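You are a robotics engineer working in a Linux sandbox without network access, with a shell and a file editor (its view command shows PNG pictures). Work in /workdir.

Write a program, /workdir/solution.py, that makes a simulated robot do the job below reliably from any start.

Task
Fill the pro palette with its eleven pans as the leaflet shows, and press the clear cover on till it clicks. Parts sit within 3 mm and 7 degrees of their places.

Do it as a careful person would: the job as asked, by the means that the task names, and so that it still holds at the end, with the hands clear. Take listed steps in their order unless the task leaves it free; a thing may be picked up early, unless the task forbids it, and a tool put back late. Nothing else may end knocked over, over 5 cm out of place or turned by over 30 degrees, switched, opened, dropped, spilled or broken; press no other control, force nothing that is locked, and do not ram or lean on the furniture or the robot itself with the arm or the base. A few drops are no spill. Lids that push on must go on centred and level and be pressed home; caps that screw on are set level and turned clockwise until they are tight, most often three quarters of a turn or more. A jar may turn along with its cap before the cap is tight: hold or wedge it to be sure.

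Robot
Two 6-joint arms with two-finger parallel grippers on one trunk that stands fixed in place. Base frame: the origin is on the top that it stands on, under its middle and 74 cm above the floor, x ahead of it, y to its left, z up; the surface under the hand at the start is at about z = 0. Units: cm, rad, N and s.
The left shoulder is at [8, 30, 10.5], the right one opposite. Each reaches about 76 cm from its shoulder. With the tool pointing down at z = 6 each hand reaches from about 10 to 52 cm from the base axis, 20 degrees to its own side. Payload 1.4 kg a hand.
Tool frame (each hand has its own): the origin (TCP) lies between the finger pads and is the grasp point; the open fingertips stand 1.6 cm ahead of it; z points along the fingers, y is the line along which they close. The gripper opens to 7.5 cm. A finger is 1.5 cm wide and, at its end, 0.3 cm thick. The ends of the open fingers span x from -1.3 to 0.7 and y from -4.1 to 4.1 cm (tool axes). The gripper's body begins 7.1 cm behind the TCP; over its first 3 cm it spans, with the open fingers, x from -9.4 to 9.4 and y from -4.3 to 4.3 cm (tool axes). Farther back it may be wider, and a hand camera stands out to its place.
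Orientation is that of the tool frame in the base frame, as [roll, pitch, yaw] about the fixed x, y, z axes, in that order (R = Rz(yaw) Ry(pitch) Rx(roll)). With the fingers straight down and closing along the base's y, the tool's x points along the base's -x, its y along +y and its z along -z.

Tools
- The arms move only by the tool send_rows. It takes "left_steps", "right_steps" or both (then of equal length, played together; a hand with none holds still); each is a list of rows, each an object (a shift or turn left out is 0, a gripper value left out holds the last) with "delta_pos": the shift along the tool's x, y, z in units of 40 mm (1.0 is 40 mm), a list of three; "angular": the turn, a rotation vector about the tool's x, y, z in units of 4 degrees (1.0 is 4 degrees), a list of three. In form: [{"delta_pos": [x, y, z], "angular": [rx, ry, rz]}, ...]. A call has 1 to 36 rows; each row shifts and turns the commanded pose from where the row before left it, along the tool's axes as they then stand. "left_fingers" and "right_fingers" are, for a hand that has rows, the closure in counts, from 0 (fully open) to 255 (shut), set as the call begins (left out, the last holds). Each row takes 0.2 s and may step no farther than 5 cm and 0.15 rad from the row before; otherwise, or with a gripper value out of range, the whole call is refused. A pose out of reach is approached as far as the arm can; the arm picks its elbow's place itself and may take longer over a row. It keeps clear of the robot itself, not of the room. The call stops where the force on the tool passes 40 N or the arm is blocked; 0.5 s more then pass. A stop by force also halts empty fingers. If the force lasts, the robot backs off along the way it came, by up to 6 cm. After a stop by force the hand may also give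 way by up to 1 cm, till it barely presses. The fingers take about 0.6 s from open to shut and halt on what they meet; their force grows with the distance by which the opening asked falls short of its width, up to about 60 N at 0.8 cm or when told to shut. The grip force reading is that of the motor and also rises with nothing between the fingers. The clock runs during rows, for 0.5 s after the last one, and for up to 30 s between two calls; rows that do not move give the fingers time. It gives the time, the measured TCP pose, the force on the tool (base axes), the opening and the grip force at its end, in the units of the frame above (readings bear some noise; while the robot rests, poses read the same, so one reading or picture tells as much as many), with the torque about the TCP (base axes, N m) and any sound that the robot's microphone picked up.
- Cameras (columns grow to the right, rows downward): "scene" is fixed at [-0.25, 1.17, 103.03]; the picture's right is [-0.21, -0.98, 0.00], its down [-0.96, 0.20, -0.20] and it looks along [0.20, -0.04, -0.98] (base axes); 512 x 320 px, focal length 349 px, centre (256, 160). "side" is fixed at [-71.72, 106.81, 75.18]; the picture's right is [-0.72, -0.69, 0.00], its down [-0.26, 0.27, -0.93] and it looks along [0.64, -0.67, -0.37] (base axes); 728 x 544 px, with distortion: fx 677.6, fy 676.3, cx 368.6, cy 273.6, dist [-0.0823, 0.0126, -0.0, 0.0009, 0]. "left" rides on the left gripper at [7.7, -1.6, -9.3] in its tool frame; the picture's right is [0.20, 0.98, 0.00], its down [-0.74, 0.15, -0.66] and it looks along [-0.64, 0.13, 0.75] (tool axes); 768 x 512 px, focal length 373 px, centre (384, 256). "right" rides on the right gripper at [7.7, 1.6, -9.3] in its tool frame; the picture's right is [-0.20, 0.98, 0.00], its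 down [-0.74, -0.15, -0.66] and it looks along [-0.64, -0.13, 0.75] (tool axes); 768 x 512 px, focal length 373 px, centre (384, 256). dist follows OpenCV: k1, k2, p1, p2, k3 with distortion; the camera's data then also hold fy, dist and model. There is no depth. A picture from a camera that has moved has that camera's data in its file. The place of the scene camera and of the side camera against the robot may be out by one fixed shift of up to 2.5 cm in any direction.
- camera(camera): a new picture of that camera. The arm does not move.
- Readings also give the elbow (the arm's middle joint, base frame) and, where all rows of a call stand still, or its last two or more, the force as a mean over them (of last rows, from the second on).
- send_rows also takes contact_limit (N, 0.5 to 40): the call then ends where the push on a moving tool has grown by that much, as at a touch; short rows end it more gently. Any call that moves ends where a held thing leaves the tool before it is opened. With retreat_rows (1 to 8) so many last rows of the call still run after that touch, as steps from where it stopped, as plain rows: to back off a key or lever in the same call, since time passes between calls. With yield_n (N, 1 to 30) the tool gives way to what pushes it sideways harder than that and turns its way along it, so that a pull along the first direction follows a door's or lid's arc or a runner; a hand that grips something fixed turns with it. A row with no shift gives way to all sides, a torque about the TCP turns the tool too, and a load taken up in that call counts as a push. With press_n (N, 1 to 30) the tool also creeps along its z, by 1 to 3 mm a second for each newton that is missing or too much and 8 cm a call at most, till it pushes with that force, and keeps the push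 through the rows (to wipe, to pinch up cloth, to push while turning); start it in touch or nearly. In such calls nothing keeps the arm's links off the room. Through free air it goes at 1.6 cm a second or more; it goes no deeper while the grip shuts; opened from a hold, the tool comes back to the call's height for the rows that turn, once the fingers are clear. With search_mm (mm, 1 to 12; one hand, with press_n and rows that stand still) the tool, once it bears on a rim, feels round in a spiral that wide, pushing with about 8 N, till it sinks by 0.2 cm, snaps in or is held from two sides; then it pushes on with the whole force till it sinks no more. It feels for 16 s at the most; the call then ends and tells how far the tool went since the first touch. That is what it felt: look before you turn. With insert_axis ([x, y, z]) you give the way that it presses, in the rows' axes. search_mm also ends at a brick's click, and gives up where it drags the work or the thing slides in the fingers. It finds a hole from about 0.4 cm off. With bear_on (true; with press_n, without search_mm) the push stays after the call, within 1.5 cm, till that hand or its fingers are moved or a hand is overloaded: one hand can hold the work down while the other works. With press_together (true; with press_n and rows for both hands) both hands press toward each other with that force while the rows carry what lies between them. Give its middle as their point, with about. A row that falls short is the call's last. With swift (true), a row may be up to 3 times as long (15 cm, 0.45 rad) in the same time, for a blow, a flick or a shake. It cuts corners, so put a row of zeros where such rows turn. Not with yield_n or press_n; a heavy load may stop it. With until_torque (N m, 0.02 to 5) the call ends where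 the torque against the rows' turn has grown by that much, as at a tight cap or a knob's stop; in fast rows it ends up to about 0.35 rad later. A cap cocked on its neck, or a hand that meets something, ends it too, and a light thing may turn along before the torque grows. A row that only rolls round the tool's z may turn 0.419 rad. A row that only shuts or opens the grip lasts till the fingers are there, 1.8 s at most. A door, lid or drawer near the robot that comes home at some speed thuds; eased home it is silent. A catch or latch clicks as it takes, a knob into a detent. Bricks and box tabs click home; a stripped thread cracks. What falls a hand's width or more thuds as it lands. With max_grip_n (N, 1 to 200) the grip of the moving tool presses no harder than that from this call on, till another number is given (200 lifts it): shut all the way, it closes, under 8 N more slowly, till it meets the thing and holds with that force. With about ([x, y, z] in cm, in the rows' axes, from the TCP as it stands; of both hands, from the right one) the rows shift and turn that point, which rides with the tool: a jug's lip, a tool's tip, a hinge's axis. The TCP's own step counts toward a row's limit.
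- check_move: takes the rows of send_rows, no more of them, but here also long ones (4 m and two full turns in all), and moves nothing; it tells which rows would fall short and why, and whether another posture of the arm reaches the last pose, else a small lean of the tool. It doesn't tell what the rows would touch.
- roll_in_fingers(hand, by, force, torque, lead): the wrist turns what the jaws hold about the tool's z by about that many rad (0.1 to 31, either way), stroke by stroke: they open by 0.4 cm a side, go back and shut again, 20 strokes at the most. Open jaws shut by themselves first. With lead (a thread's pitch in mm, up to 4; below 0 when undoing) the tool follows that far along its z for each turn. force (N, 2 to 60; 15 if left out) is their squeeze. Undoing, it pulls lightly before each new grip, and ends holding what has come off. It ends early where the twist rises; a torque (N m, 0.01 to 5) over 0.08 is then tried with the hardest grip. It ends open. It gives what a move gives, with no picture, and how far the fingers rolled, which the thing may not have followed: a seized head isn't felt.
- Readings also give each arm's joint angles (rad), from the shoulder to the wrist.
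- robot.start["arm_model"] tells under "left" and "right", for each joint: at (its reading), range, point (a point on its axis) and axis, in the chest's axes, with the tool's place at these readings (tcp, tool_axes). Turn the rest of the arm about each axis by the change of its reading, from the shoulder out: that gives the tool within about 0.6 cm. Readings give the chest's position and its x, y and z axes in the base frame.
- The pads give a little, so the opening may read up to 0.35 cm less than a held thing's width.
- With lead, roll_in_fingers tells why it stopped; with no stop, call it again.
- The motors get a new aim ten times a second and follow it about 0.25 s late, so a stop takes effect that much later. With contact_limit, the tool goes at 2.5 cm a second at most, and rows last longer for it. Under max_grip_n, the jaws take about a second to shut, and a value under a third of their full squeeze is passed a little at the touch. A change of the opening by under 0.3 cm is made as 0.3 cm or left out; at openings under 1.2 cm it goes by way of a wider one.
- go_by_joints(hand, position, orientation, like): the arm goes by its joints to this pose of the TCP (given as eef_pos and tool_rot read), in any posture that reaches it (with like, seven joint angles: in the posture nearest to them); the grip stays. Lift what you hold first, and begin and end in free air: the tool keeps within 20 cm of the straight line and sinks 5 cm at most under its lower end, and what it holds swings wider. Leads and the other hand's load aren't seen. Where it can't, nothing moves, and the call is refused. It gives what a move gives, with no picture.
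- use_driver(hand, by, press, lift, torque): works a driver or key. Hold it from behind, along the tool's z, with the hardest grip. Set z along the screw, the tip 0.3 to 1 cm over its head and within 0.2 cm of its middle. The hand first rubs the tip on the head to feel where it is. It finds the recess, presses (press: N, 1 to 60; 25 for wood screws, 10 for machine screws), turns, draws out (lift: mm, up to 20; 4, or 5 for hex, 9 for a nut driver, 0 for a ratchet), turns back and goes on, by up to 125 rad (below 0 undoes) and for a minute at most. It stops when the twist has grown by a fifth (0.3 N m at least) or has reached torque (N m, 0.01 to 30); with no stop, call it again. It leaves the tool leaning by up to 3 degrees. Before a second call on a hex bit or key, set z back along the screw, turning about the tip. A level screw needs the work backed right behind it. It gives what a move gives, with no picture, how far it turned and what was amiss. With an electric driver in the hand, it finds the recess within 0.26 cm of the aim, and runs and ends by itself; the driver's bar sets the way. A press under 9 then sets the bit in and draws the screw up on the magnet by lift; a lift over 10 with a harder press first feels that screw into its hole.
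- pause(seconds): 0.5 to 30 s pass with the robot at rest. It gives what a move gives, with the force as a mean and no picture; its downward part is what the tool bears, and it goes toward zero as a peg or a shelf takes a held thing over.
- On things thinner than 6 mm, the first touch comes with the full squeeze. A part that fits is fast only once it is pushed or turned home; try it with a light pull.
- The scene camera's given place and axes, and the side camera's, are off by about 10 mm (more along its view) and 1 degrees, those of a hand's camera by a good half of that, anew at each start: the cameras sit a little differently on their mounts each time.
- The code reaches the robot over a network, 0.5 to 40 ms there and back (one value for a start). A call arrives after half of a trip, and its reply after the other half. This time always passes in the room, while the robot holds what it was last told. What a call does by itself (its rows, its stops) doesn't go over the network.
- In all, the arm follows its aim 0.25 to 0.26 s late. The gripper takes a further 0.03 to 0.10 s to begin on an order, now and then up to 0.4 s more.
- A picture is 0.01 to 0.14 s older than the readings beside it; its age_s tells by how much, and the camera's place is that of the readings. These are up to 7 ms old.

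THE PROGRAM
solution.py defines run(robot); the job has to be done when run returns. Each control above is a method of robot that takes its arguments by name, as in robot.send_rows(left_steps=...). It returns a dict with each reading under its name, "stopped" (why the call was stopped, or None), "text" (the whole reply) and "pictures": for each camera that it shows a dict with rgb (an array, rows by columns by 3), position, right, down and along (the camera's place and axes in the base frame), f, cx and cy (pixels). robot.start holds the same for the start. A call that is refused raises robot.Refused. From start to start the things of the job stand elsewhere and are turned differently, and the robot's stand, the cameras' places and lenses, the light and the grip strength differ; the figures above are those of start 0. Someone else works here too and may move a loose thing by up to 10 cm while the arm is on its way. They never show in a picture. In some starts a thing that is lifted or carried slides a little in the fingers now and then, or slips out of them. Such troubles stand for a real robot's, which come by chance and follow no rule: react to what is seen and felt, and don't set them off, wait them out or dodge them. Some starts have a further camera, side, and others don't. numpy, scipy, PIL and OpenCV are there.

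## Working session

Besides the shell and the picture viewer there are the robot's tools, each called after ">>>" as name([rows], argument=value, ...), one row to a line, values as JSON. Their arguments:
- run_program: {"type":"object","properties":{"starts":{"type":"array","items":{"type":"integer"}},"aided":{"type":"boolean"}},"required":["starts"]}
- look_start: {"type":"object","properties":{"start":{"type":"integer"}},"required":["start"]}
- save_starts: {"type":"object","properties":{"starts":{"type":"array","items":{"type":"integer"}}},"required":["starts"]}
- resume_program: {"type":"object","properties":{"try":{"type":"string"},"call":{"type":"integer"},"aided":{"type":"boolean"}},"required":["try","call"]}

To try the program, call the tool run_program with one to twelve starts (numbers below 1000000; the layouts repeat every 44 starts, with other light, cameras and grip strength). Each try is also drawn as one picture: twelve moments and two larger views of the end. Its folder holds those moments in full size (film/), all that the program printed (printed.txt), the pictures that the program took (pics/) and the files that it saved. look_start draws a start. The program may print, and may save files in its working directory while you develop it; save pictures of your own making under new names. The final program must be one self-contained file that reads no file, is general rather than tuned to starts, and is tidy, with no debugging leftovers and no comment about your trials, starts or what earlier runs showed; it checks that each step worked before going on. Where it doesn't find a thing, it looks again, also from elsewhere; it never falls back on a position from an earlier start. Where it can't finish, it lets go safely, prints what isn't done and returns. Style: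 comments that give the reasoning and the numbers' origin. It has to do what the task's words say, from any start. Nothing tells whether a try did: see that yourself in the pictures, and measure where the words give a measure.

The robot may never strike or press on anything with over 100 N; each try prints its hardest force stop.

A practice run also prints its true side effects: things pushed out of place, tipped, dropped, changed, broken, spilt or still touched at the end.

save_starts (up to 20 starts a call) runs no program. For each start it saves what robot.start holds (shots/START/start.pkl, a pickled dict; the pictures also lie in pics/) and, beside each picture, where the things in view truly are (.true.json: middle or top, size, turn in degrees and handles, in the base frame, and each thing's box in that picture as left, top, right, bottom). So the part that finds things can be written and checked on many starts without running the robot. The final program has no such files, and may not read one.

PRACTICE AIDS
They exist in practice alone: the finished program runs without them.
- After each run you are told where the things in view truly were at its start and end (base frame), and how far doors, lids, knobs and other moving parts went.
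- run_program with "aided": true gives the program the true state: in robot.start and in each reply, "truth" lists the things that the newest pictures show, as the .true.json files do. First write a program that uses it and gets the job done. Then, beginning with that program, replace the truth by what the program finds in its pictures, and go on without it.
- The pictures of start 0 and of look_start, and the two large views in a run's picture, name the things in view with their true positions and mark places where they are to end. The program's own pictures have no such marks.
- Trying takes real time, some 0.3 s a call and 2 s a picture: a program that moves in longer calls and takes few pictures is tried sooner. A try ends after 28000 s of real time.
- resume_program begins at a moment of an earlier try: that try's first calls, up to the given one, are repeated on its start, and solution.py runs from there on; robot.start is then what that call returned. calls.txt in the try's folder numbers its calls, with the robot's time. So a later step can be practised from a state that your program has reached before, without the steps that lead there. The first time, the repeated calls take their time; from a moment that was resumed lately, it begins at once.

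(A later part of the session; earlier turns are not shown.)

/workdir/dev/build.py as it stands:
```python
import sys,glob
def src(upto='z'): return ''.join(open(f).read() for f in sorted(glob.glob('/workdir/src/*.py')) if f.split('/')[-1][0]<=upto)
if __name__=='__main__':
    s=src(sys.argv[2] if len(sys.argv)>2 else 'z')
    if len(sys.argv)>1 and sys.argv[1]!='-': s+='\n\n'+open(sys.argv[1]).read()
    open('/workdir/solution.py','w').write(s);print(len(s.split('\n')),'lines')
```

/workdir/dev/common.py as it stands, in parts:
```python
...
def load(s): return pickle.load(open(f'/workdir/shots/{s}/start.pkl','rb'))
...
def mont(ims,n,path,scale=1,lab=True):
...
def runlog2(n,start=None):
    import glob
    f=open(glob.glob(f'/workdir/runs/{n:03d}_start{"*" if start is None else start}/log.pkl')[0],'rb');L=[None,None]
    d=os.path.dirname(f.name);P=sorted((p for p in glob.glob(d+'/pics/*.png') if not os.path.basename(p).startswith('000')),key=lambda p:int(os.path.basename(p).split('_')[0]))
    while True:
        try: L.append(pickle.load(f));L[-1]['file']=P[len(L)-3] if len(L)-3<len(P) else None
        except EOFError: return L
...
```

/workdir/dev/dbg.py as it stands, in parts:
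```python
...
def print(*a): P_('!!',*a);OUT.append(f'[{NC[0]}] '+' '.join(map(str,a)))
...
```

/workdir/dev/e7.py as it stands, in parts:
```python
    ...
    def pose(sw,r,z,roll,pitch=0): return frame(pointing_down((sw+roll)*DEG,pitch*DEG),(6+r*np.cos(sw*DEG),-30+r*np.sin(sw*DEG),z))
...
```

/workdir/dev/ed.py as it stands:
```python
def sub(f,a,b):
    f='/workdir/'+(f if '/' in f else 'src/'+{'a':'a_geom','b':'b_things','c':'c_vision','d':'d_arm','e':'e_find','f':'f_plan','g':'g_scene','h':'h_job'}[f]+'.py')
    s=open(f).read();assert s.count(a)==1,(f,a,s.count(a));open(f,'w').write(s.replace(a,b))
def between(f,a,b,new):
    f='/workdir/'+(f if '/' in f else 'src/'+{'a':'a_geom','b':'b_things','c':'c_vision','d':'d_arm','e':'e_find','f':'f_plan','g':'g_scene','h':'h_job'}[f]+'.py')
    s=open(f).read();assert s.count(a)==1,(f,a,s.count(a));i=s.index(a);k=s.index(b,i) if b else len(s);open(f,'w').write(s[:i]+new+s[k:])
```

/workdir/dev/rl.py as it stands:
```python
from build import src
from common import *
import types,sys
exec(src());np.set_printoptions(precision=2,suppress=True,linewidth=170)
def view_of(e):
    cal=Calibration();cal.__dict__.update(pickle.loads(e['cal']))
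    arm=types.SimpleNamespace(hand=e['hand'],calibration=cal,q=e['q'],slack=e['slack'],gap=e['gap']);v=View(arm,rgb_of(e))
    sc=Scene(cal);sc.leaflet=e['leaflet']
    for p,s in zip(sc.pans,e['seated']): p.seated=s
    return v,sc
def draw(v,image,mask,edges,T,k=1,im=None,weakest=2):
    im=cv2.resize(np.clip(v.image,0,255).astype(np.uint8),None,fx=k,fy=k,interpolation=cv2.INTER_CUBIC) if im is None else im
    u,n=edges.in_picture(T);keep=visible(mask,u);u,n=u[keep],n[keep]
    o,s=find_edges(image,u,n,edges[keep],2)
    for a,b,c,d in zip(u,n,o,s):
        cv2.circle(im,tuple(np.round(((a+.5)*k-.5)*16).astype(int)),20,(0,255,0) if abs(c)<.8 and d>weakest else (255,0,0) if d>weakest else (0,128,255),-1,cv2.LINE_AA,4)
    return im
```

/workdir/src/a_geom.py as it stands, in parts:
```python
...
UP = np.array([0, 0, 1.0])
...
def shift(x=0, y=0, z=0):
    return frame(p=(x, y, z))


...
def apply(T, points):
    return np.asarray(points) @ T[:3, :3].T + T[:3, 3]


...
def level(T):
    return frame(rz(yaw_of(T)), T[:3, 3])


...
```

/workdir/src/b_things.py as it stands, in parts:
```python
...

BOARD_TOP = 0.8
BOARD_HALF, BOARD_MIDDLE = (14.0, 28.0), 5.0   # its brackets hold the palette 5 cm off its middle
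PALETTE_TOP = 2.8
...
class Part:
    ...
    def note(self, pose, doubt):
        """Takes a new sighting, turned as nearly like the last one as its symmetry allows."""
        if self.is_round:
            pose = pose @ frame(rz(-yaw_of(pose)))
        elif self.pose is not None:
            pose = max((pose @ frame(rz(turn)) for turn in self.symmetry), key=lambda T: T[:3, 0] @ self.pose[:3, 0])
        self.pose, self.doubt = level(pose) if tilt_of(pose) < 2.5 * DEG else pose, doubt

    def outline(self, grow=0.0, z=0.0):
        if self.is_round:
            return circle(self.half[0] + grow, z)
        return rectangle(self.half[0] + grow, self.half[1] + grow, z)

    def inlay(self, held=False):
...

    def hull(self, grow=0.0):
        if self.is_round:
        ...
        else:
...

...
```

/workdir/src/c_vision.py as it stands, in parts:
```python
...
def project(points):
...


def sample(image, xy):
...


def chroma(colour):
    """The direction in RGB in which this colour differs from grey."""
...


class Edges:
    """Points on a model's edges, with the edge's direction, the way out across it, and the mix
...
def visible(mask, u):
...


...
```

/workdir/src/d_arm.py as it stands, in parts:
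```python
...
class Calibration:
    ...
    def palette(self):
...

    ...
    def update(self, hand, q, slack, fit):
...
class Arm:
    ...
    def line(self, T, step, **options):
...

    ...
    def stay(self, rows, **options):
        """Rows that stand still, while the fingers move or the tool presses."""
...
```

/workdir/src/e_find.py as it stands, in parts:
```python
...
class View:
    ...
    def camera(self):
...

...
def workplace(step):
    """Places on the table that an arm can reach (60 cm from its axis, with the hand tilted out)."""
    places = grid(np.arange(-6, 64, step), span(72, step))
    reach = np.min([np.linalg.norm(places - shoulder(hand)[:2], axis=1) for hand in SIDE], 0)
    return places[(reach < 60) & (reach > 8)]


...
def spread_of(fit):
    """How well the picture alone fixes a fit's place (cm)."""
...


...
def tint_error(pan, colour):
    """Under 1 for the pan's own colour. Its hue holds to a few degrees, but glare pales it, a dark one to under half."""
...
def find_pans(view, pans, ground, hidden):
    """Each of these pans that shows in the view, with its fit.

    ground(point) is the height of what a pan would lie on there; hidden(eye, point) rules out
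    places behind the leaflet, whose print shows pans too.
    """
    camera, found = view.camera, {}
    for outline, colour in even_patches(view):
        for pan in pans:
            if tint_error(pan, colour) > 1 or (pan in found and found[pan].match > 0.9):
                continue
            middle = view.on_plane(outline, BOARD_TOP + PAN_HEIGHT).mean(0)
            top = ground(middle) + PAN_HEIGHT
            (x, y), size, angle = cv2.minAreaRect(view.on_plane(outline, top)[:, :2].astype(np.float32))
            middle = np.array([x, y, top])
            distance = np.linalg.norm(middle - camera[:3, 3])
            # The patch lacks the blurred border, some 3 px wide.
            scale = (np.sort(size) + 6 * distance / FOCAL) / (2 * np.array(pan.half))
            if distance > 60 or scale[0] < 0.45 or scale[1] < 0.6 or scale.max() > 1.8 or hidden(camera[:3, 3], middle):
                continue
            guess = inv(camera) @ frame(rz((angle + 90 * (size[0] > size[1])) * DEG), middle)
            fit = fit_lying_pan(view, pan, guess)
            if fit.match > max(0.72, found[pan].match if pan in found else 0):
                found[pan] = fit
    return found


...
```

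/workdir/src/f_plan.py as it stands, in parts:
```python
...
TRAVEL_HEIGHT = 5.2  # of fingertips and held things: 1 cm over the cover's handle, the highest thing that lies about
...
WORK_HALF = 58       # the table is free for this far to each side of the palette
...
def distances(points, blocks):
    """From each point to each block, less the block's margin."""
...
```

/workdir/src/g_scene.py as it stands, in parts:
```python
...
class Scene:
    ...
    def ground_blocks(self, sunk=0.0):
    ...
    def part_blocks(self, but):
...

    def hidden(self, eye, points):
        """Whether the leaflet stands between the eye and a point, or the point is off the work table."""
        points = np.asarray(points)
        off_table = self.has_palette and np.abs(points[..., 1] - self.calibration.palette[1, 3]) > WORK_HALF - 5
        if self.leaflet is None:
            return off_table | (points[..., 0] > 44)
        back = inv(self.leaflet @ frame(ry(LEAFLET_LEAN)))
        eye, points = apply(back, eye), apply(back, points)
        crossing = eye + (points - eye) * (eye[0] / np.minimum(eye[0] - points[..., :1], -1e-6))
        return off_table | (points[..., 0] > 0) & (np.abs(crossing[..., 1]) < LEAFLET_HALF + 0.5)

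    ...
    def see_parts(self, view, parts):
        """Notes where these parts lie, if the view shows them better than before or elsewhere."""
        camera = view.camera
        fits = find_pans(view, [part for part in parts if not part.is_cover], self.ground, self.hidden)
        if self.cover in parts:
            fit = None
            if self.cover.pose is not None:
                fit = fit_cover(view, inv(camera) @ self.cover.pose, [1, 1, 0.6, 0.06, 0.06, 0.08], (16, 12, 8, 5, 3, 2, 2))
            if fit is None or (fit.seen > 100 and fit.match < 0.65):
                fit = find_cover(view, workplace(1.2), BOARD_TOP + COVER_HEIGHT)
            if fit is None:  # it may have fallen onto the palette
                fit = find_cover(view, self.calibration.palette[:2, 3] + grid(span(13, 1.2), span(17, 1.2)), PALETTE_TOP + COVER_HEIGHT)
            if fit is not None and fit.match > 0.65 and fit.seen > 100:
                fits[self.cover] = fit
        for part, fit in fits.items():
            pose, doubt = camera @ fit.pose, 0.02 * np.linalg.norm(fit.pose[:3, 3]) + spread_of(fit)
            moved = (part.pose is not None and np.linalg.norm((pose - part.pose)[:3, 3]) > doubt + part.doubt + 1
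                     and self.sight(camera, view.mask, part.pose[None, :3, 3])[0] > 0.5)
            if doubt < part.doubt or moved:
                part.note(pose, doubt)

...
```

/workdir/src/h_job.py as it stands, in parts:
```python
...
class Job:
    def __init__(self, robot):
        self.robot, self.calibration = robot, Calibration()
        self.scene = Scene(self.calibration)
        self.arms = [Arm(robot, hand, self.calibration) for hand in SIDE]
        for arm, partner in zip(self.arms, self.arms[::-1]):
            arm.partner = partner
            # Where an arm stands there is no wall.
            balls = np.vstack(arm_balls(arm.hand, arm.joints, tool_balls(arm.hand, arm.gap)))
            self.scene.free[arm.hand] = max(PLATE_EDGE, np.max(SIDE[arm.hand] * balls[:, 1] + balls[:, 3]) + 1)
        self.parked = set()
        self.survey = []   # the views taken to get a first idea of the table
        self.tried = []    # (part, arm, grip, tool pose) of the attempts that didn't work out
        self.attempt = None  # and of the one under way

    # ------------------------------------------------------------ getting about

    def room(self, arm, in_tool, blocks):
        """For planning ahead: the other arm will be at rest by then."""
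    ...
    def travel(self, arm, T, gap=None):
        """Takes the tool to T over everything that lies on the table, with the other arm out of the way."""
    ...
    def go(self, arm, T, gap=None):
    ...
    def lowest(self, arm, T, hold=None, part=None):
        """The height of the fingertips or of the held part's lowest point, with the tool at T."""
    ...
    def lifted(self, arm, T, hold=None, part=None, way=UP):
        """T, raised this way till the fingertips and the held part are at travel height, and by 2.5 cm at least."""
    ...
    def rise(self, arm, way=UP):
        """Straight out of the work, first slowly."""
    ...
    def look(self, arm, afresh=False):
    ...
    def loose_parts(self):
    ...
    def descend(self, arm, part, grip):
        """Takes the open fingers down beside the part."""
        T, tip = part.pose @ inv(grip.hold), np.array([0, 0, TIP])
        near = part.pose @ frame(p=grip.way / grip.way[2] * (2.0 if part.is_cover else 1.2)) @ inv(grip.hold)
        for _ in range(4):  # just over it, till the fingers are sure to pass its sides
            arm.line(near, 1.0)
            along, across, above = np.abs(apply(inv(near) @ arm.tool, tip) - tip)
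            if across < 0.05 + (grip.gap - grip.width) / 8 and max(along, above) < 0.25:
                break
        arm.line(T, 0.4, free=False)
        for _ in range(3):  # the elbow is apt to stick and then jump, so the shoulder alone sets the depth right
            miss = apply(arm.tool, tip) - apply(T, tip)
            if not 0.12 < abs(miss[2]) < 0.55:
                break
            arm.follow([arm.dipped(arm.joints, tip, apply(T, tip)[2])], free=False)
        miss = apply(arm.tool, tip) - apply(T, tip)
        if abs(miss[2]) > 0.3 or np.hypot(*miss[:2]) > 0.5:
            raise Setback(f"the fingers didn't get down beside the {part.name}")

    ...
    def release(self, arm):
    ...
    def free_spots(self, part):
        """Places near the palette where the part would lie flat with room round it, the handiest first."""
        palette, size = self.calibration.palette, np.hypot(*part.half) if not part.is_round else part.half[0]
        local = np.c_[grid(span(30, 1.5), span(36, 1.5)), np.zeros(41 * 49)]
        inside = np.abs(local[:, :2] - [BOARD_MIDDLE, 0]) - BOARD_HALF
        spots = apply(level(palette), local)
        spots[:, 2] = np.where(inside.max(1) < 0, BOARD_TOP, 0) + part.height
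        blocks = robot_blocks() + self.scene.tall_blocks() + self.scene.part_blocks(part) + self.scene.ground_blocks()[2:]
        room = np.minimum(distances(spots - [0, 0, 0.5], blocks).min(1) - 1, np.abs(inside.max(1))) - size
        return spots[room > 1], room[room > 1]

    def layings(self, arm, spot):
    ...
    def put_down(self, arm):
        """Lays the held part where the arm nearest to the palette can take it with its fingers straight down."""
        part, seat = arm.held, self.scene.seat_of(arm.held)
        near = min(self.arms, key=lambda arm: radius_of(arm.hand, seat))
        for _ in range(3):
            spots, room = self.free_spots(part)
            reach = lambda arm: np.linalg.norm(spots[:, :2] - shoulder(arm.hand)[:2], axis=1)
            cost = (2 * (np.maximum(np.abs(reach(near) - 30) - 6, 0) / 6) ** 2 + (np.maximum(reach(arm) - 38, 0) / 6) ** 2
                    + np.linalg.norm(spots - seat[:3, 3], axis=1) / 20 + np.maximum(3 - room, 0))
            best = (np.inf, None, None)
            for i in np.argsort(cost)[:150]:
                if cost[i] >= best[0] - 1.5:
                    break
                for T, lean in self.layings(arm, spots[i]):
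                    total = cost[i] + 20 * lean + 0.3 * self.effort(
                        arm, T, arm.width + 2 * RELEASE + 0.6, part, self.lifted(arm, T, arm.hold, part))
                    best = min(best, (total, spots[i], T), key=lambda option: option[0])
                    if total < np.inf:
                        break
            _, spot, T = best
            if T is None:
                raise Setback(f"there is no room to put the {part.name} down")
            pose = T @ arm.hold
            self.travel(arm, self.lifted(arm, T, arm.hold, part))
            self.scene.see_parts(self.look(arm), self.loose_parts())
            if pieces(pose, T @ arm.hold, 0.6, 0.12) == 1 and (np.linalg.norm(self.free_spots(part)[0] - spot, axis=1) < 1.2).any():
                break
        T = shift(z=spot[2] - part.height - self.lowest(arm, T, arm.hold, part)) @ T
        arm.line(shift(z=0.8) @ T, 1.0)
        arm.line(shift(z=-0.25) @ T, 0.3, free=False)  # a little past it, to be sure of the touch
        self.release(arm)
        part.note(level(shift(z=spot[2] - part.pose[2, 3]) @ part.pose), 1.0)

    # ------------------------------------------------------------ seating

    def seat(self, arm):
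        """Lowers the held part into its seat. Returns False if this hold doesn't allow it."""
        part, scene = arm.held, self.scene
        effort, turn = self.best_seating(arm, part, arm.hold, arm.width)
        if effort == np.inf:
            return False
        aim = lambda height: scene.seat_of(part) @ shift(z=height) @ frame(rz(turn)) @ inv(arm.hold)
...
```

```bash
cd /workdir/dev; cat > e11.py <<'EOF'
from ed import *
sub('h','''        return spots[room > 1], room[room > 1]
''','''        keep = (room > 1) & (spots[:, 0] > 8 + size)  # farther back the post and the plates hem the hand in
        return spots[keep], room[keep]
''')
sub('h','''        self.attempt = None  # and of the one under way
''','''        self.attempt = None  # and of the one under way
        self.bad_spots = []  # places to put a part down that couldn't be got to
''')
sub('h','''                    + np.linalg.norm(spots - seat[:3, 3], axis=1) / 20 + np.maximum(3 - room, 0))
''','''                    + np.linalg.norm(spots - seat[:3, 3], axis=1) / 20 + np.maximum(3 - room, 0)
                    + sum(20 * (np.linalg.norm(spots - spot, axis=1) < 8) for spot in self.bad_spots))
''')
sub('h','''            self.travel(arm, self.lifted(arm, T, arm.hold, part))
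            self.scene.see_parts(self.look(arm), self.loose_parts())
''','''            self.bad_spots.append(spot)
            self.travel(arm, self.lifted(arm, T, arm.hold, part))
            self.bad_spots.pop()
            self.scene.see_parts(self.look(arm), self.loose_parts())
''')
between('h','        T = shift(z=spot[2] - part.height - self.lowest(arm, T, arm.hold, part)) @ T\n','    # ------------------------------------------------------------ seating','''        self.lay(arm, T, spot[2] - part.height)

    def lay(self, arm, T, ground):
        """Lowers the tool, placed and turned like T, till the held part lies on ground of this height; lets go."""
        part = arm.held
        T = shift(z=ground - self.lowest(arm, T, arm.hold, part)) @ T
        arm.line(shift(z=0.8) @ T, 1.0)
        arm.line(shift(z=-0.25) @ T, 0.3, free=False)  # a little past it, to be sure of the touch
        self.release(arm)
        part.note(level(shift(z=ground + part.height - part.pose[2, 3]) @ part.pose), 1.0)

''')
sub('h','''            for _ in range(4):
                try:
                    if self.lowest(arm, arm.tool, arm.hold, arm.held) < TRAVEL_HEIGHT - 0.5:
                        if arm.held is None:
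                            arm.stay(3, gap=arm.gap + 0.8)
                        self.rise(arm)
                    if arm.held is not None:
                        self.look(arm)
                        self.put_down(arm)
                    break
''','''            for tries_left in range(5, -1, -1):
                try:
                    if self.lowest(arm, arm.tool, arm.hold, arm.held) < TRAVEL_HEIGHT - 0.5:
                        if arm.held is None:
                            arm.stay(3, gap=arm.gap + 0.8)
                        self.rise(arm)
                    if arm.held is not None:
                        self.look(arm)
                        if tries_left:
                            self.put_down(arm)
                        else:  # no good spot can be got to: right here, then
                            self.lay(arm, arm.tool, self.scene.top_under(arm.held, arm.tool @ arm.hold))
                    break
''')
sub('g','''    def hidden(self, eye, points):''','''    def top_under(self, part, pose):
        """The height at which a part would meet something on its way straight down from this pose."""
        points, blocks = apply(pose, part.hull()), self.ground_blocks() + self.part_blocks(part)
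        return next(z for z in np.arange(TRAVEL_HEIGHT, -1, -0.1) if distances(points * [1, 1, 0] + z * UP, blocks).min() < 0.05)

    def hidden(self, eye, points):''')
sub('g','''        off_table = self.has_palette and np.abs(points[..., 1] - self.calibration.palette[1, 3]) > WORK_HALF - 5
''','''        off_table = points[..., 0] < TABLE_BACK
        if self.has_palette:
            off_table |= np.abs(points[..., 1] - self.calibration.palette[1, 3]) > WORK_HALF - 5
''')
sub('b','''BOARD_TOP = 0.8
''','''TABLE_BACK = -5.0                 # the table ends a little behind the post's foot
BOARD_TOP = 0.8
''')
sub('e','np.arange(-6, 64, step)','np.arange(TABLE_BACK, 64, step)')
EOF
python e11.py; python t29.py; grep -n "contour" ../runs/021_start2/dbg.txt | head -40
```

```text
from [ 0.84 -0.35  2.31  1.31  1.62 -0.7 ] (['robot 4.36 3/85 self 2.97', 'robot 3.84 3/85 self 2.46'], 'blocks 0.98 3 other 32.08')
to [0.38 0.5  1.65 1.09 0.91 1.39] [34.33  4.14  7.56] (['robot 25.78 3/49 self 20.39', 'robot 25.52 3/49 self 20.26'], 'blocks 1.10 3 other 23.54')
route 32 0.1 s
path 32
division by zero
left -29.000000000000004
from [1.14 0.67 1.16 1.3  1.56 0.08] (['robot 13.27 1/65 self 13.76', 'robot 14.11 1/65 self 13.31'], 'blocks 0.92 3 other 4.32')
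to [ 2.16  0.17  2.08  1.39  1.67 -0.17] [ 0.08 16.98  6.81] (['robot 1.01 2/70 self 2.42', 'robot 0.61 2/70 self 2.47'], 'blocks 1.10 3 other 28.55')
route 36 2.7 s
path 36
19:[38] grip contour pan at [ -9.2 -10.6   1.5] tilt 0 right pitch 0 gap 6.8 cost 0.0 direct cpu 18
21:[38] grip contour pan at [ -9.2 -10.6   1.5] tilt 0 right pitch -8 gap 4.4 cost 0.2 direct cpu 24
23:[38] grip contour pan at [ -9.2 -10.6   1.5] tilt 0 right pitch 0 gap 6.8 cost 0.0 direct cpu 39
25:[38] grip contour pan at [ -9.2 -10.6   1.5] tilt 0 right pitch 8 gap 4.4 cost 0.2 direct cpu 44
27:[38] grip contour pan at [ -9.2 -10.6   1.5] tilt 0 left pitch -15 gap 4.4 cost 0.6 relay cpu 60
29:[41] grip contour pan at [-19.3   2.7   1.4] tilt 0 right pitch -8 gap 6.8 cost 0.2 direct cpu 61
31:[42] grip contour pan at [-19.3   2.7   1.4] tilt 0 right pitch 15 gap 4.4 cost 0.6 direct cpu 72
33:[42] grip contour pan at [-19.3   2.7   1.4] tilt 0 left pitch 0 gap 4.4 cost 0.0 relay cpu 81
35:[43] grip contour pan at [-19.3   2.7   1.4] tilt 0 left pitch -8 gap 6.8 cost 0.2 relay cpu 88
154:[318]    home contour pan False 0.00 0.00 0.0 0.0
164:[318] grip contour pan at [30.6 22.9  1.3] tilt 0 left pitch 8 gap 6.8 cost 0.2 relay cpu 129
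167:[331] grip contour pan at [23.1  2.3  2.2] tilt 0 right pitch 8 gap 6.8 cost 0.2 direct cpu 130
172:[351]       entered contour pan aside 0.04 up -0.07 stretch 1.000
174:[354]    home contour pan True 0.04 -0.00 0.3 0.1
177:[356]    home contour pan True 0.08 -0.13 0.9 0.0
```

```bash
cd /workdir/dev; cat t30.py; cat common.py; cat v3.py
```

```text
from rl import *
ims=[];lab=[]
for s in (0,6,9,26,32,38,30,27):
    d=load(s);c=d['pictures']['scene']
    y,x=np.meshgrid(np.linspace(70,-70,700),np.linspace(20,-20,200));P=np.c_[x.ravel(),y.ravel(),0*x.ravel()]-c['position']
    z=P@c['along'];uv=np.c_[P@c['right']/z*c['f']+c['cx'],P@c['down']/z*c['f']+c['cy']]
    im=sample(np.asarray(c['rgb']),uv.reshape(200,700,2))
    for k in (0,-5,-10): cv2.line(im,(0,100-5*k),(700,100-5*k),(255,0,0),1)
    ims.append(im);lab.append(s)
mont(ims,2,'a.png',lab=lab)
import os,json,pickle,numpy as np
def load(s): return pickle.load(open(f'/workdir/shots/{s}/start.pkl','rb'))
def truth(s):
    T={}
    for c in ['scene','right','left','side']:
        try:
            for t in json.load(open(f'/workdir/shots/{s}/pics/000_{c}.true.json'))['things']: T[t['name']]=t
        except FileNotFoundError: pass
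    return T
import cv2
def mont(ims,n,path,scale=1,lab=True):
    ims=[np.ascontiguousarray(i) for i in ims]
    if scale!=1: ims=[cv2.resize(i,None,fx=scale,fy=scale,interpolation=cv2.INTER_AREA if scale<1 else cv2.INTER_CUBIC) for i in ims]
    H=max(i.shape[0] for i in ims);W=max(i.shape[1] for i in ims)
    ims=[np.pad(i,((0,H-i.shape[0]),(0,W-i.shape[1]),(0,0))) for i in ims]
    if lab:
        for k,i in enumerate(ims): cv2.putText(i,str(k if lab is True else lab[k]),(5,20),0,0.6,(255,0,0),2)
    ims+=[ims[0]*0]*(-len(ims)%n)
    cv2.imwrite(path,np.vstack([np.hstack(ims[i:i+n]) for i in range(0,len(ims),n)])[:,:,::-1])
def runlog(n):
    import glob
    return pickle.load(open(glob.glob(f'/workdir/runs/{n:03d}_*/log.pkl')[0],'rb'))
def runlog2(n,start=None):
    import glob
    f=open(glob.glob(f'/workdir/runs/{n:03d}_start{"*" if start is None else start}/log.pkl')[0],'rb');L=[None,None]
    d=os.path.dirname(f.name);P=sorted((p for p in glob.glob(d+'/pics/*.png') if not os.path.basename(p).startswith('000')),key=lambda p:int(os.path.basename(p).split('_')[0]))
    while True:
        try: L.append(pickle.load(f));L[-1]['file']=P[len(L)-3] if len(L)-3<len(P) else None
        except EOFError: return L
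def rgb_of(e): return cv2.imread(e['file'])[:,:,::-1].copy()
from common import *
import sys
n,*s=sys.argv[1].split(':');L=runlog2(int(n),s[0] if s else None);idx=[int(i) for i in sys.argv[2].split(',')]
x0,y0,x1,y1=[int(v) for v in sys.argv[3].split(',')] if len(sys.argv)>3 else (0,0,768,512)
n=int(sys.argv[4]) if len(sys.argv)>4 else 2
mont([rgb_of(L[i])[y0:y1,x0:x1] for i in idx],n,'/workdir/dev/a.png',1400/n/(x1-x0),lab=idx)
```

```bash
cd /workdir/dev; cat > t31.py <<'EOF'
# true/false pan detections in logged views
from rl import *
rows=[]
for s in map(int,sys.argv[2].split(',')):
    L=runlog2(int(sys.argv[1]),s)
    for i,e in enumerate(L):
        if e is None or e.get('held') or e['file'] is None or 'cal' not in e: continue
        if i>22 and i%3: continue
        try: v,sc=view_of(e)
        except Exception as x: continue
        if not sc.has_palette: continue
        tr=dict(L[min(len(L)-1,max(i,14))]['truth']);tr.update(e['truth'])
        for p,f in find_pans(v,[p for p in sc.pans if not p.seated],sc.ground,sc.hidden).items():
            P=(v.camera@f.pose)[:3,3];t=tr.get(p.name)
            if not t: continue
            inner=project(apply(f.pose,p.outline(-.7)[0]));c=sample(v.image,inner[None])[0][visible(v.mask,inner)]
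            rows.append((s,i,p.name[:6],np.linalg.norm(P[:2]-t['centre'][:2]),f.match,f.seen,np.median(c,0).mean()/v.light/(p.colour.mean()/190),np.linalg.norm(f.pose[:3,3]),spread_of(f),P.round(1)))
pickle.dump(rows,open(sys.argv[3],'wb'))
EOF
(python t31.py 21 18,40,9,4,3,26 o1.pkl & python t31.py 21 12,22,38,2,15,24 o2.pkl; wait); python - <<'EOF'
import pickle,numpy as np
R=pickle.load(open('o1.pkl','rb'))+pickle.load(open('o2.pkl','rb'))
good=[r for r in R if r[3]<3.5];print(len(R),len(good))
for r in R:
    if r[3]>=3.5: print(*[f'{x:.2f}' if isinstance(x,float) else x for x in r])
for n in sorted({r[2] for r in good}):
    g=np.array([r[4:9] for r in good if r[2]==n]);print(n,len(g),'bright',np.percentile(g[:,2],[0,5,50,95,100]).round(2),'seen',np.percentile(g[:,1],[0,2,10]),'match',np.percentile(g[:,0],[0,5,20]).round(2))
EOF
```

```text
802 777
18 5 contou 56.52 1.00 22 2.19 42.13 2.92 [ 29.2 -42.1   2. ]
18 8 contou 34.69 1.00 40 3.27 32.66 0.22 [ 37.1 -21.5   2. ]
18 11 contou 34.88 0.97 40 3.07 47.98 0.75 [ 37.2 -21.8   2. ]
18 11 face p 36.08 0.96 27 0.84 59.47 8.30 [ 36.7 -39.3   2.8]
18 15 yellow 54.01 0.73 26 0.99 29.25 1.03 [ 34.1 -48.8   2.4]
18 15 contou 53.93 0.81 27 2.47 30.79 3.49 [ 42.7 -44.3   2. ]
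40 2 highli 22.62 1.00 19 0.71 26.40 10.00 [ 19.6 -21.5   2.3]
40 6 highli 4.89 0.79 28 0.53 27.78 0.73 [ 33.6 -10.7   2.1]
40 9 highli 35.74 0.78 40 0.72 59.88 5.49 [ 13.5 -34.2   1.2]
4 4 highli 19.10 1.00 16 0.72 51.55 10.00 [ 41.3 -35.8   2.5]
3 7 highli 23.14 0.91 22 0.70 43.07 10.00 [ 26.4 -39.3   2.1]
3 9 contou 13.19 0.74 19 1.83 35.99 10.00 [ 34.7 -20.5   2.1]
3 14 orange 17.34 0.78 23 0.89 19.57 2.26 [ 36.1 -44.    2. ]
26 3 orange 23.21 0.75 40 0.74 20.27 1.34 [32.4  3.3  2.1]
26 3 red li 17.96 0.75 40 1.03 20.18 1.33 [32.4  3.3  2.2]
26 6 contou 9.86 1.00 40 2.80 30.62 0.21 [30.8 -7.5  2. ]
26 6 red li 21.31 0.85 34 0.85 29.51 2.86 [30.7  0.4  2.2]
26 13 orange 57.37 0.97 31 1.20 27.54 0.39 [ 28.4 -33.6   2.5]
12 9 contou 45.79 0.90 29 1.89 58.93 9.46 [ 27.7 -43.4   2. ]
12 22 pink l 4.05 0.95 40 0.89 56.33 1.15 [ 47.  -37.4   1.8]
2 7 contou 59.55 0.78 36 2.23 47.82 5.34 [ 35.4 -36.2   2.7]
2 7 yellow 54.49 0.75 40 0.75 57.50 1.82 [ 31.8 -47.9   1.3]
15 14 orange 57.85 0.95 19 0.89 22.22 3.91 [ 24.6 -42.1   2.3]
24 6 highli 4.74 0.76 25 0.63 31.99 3.76 [ 34.2 -14.2   2.1]
24 10 contou 40.28 0.76 17 2.17 33.76 10.00 [ 31.8 -41.1   2.4]
blue s 83 bright [0.95 1.04 1.26 1.55 1.72] seen [18.   19.28 26.  ] match [0.88 0.92 0.97]
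contou 69 bright [0.97 1.05 1.24 1.54 1.75] seen [19.   19.36 26.8 ] match [0.9  0.92 1.  ]
face p 74 bright [0.88 0.97 1.11 1.36 1.39] seen [18.   18.46 25.3 ] match [1. 1. 1.]
green  64 bright [1.01 1.07 1.26 1.57 1.73] seen [18.   22.26 36.6 ] match [0.93 1.   1.  ]
highli 77 bright [0.8  0.85 0.94 1.17 1.21] seen [18. 18. 25.] match [0.88 0.91 0.98]
orange 68 bright [0.9  0.94 1.09 1.29 1.39] seen [16.   19.34 26.7 ] match [1. 1. 1.]
pink l 87 bright [0.83 0.88 0.99 1.17 1.23] seen [16.   16.72 20.6 ] match [0.91 1.   1.  ]
purple 46 bright [0.96 0.99 1.14 1.37 1.48] seen [18.  18.  22.5] match [0.88 0.91 0.95]
red li 54 bright [0.97 1.01 1.15 1.37 1.53] seen [19.   20.06 30.3 ] match [0.95 1.   1.  ]
teal s 89 bright [0.83 0.93 1.14 1.43 1.57] seen [18.   19.52 27.8 ] match [0.9  0.96 1.  ]
yellow 66 bright [0.91 0.94 1.04 1.2  1.35] seen [19.  20.  27.5] match [0.92 1.   1.  ]
```

```bash
cd /workdir/dev; sed -i 's|spread_of(f),P.round(1)))|spread_of(f),P.round(1),v.light,v.image[:400][cv2.erode(v.mask,np.ones((25,25),np.uint8))[:400]>0].mean()))|' t31.py; (python t31.py 21 18,40,9,4,3,26 o1.pkl & python t31.py 21 12,22,38,2,15,24 o2.pkl; wait); python - <<'EOF'
import pickle,numpy as np
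R=pickle.load(open('o1.pkl','rb'))+pickle.load(open('o2.pkl','rb'))
good=[r for r in R if r[3]<3.5]
for s in sorted({r[0] for r in R}):
    g=np.array([(r[10],r[11],r[6],r[6]*r[10]/190) for r in good if r[0]==s]);print(s,'light',np.percentile(g[:,0],[0,50,100]).round(),'finger',np.percentile(g[:,1],[0,50,100]).round(),'rel',np.percentile(g[:,2],[0,50,100]).round(2),'abs',np.percentile(g[:,3],[0,50,100]).round(2))
for r in R:
    if r[3]>=3.5 and r[2]=='contou': print(r[:2],round(r[6],2),round(r[6]*r[10]/190,2),r[10])
EOF
```

```text
2 light [163. 194. 223.] finger [56. 73. 93.] rel [0.91 1.13 1.5 ] abs [0.81 1.16 1.57]
3 light [142. 177. 202.] finger [48. 68. 86.] rel [0.84 1.12 1.55] abs [0.79 1.03 1.38]
4 light [168. 204. 249.] finger [65. 79. 97.] rel [0.92 1.13 1.54] abs [0.95 1.21 1.61]
9 light [147. 188. 218.] finger [ 53.  74. 103.] rel [0.8  1.14 1.75] abs [0.79 1.15 1.72]
12 light [129. 172. 192.] finger [48. 69. 87.] rel [0.87 1.06 1.58] abs [0.79 0.93 1.39]
15 light [152. 192. 229.] finger [53. 81. 95.] rel [0.83 1.13 1.62] abs [0.81 1.16 1.59]
18 light [153. 198. 217.] finger [54. 71. 95.] rel [0.84 1.11 1.66] abs [0.85 1.12 1.6 ]
22 light [154. 209. 255.] finger [ 58.  79. 116.] rel [0.86 1.14 1.57] abs [0.85 1.26 1.85]
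24 light [143. 190. 221.] finger [48. 71. 96.] rel [0.85 1.1  1.43] abs [0.8  1.07 1.39]
26 light [137. 176. 214.] finger [44. 68. 90.] rel [0.83 1.16 1.56] abs [0.67 1.06 1.32]
38 light [145. 195. 241.] finger [47. 72. 95.] rel [0.85 1.1  1.47] abs [0.84 1.05 1.86]
40 light [154. 193. 208.] finger [45. 70. 92.] rel [0.86 1.12 1.49] abs [0.81 1.12 1.5 ]
(18, 5) 2.19 2.43 211.17426
(18, 8) 3.27 3.23 187.69275
(18, 11) 3.07 3.23 199.39502
(18, 15) 2.47 1.99 153.38803
(3, 9) 1.83 1.95 202.12961
(26, 6) 2.8 2.81 190.0982
(12, 9) 1.89 1.72 173.44739
(2, 7) 2.23 2.27 193.35141
(24, 10) 2.17 1.86 162.89081
```

```bash
cd /workdir/dev; cat > e12.py <<'EOF'
from ed import *
sub('e','''            if tint_error(pan, colour) > 1 or (pan in found and found[pan].match > 0.9):
''','''            shade = colour.mean() / pan.colour.mean() * 190 / max(view.light, 150)  # 0.8 to 1.75 for a true pan, by the light's angle
            if tint_error(pan, colour) > 1 or not 0.55 < shade < 2 or (pan in found and found[pan].match > 0.9):
''')
sub('e','fit.match > max(0.72, found','fit.match > max(0.8, found')
sub('g','''            pose, doubt = camera @ fit.pose, 0.02 * np.linalg.norm(fit.pose[:3, 3]) + spread_of(fit)
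''','''            pose, doubt = camera @ fit.pose, (0.02 * np.linalg.norm(fit.pose[:3, 3]) + spread_of(fit)) * (6 - 5 * fit.match)
''')
EOF
python e12.py; (python t31.py 21 18,40,9,4,3,26 o1.pkl & python t31.py 21 12,22,38,2,15,24 o2.pkl; wait); python - <<'EOF'
import pickle,numpy as np
R=pickle.load(open('o1.pkl','rb'))+pickle.load(open('o2.pkl','rb'))
good=[r for r in R if r[3]<3.5];print(len(R),len(good))
for r in R:
    if r[3]>=3.5: print(*[f'{x:.2f}' if isinstance(x,float) else x for x in r[:10]])
EOF
python build.py dbg.py
```

```text
786 777
18 11 face p 36.08 0.96 27 0.84 59.47 8.30 [ 36.7 -39.3   2.8]
40 2 highli 22.62 1.00 19 0.71 26.40 10.00 [ 19.6 -21.5   2.3]
4 4 highli 19.10 1.00 16 0.72 51.55 10.00 [ 41.3 -35.8   2.5]
3 7 highli 23.14 0.91 22 0.70 43.07 10.00 [ 26.4 -39.3   2.1]
26 6 red li 21.31 0.85 34 0.85 29.51 2.86 [30.7  0.4  2.2]
26 13 orange 57.37 0.97 31 1.20 27.54 0.39 [ 28.4 -33.6   2.5]
12 9 contou 45.79 0.90 29 1.89 58.93 9.46 [ 27.7 -43.4   2. ]
12 22 pink l 4.05 0.95 40 0.89 56.33 1.15 [ 47.  -37.4   1.8]
15 14 orange 57.85 0.95 19 0.89 22.22 3.91 [ 24.6 -42.1   2.3]
1975 lines
```

```bash
cd /workdir/dev; cat > t32.py <<'EOF'
from rl import *
ims=[]
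for s,i,k in ((26,13,3),(15,14,3),(26,6,5),(18,11,2)):
    e=runlog2(21,s)[i];v,sc=view_of(e);p=sc.pans[k];f=find_pans(v,[p],sc.ground,sc.hidden)[p]
    ims.append(draw(v,v.linear,v.mask,Edges(*p.inlay(),-chroma(p.colour),ceiling=0),f.pose))
mont(ims,2,'a.png',.9)
EOF
python t32.py
```

```text
(no output)
```

View /workdir/dev/a.png

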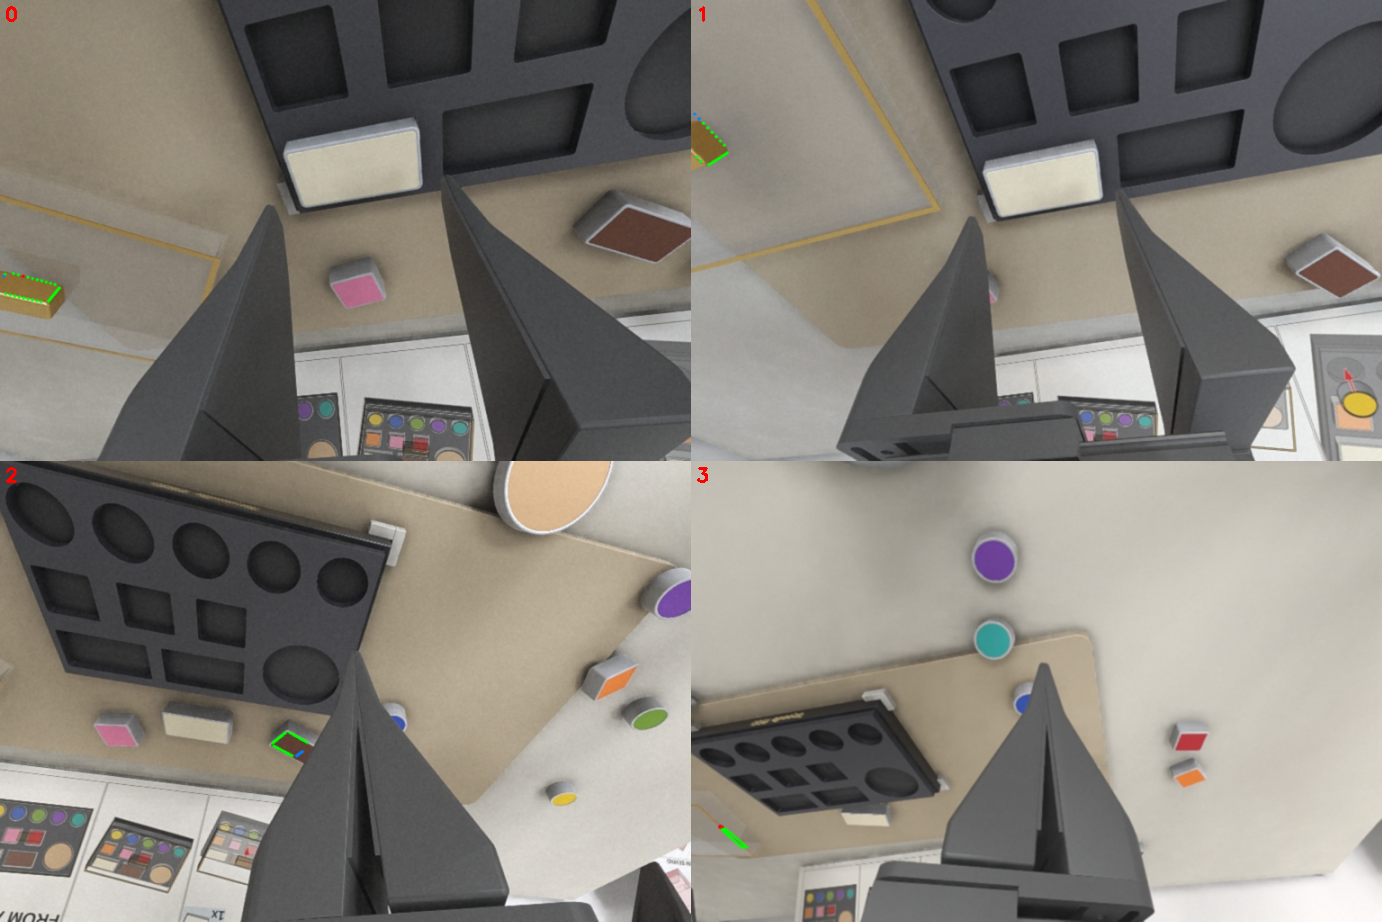

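```bash
cd /workdir/dev; cat > e13.py <<'EOF'
from ed import *
sub('g','''            if doubt < part.doubt or moved:
''','''            # Half seen, the cover's gold handle can pass for a pan.
            is_handle = not part.is_cover and self.cover.pose is not None and np.linalg.norm((pose - self.cover.pose)[:2, 3]) < 4
            if (doubt < part.doubt or moved) and not is_handle:
''')
EOF
python e13.py; python build.py dbg.py
```

```text
1977 lines
```

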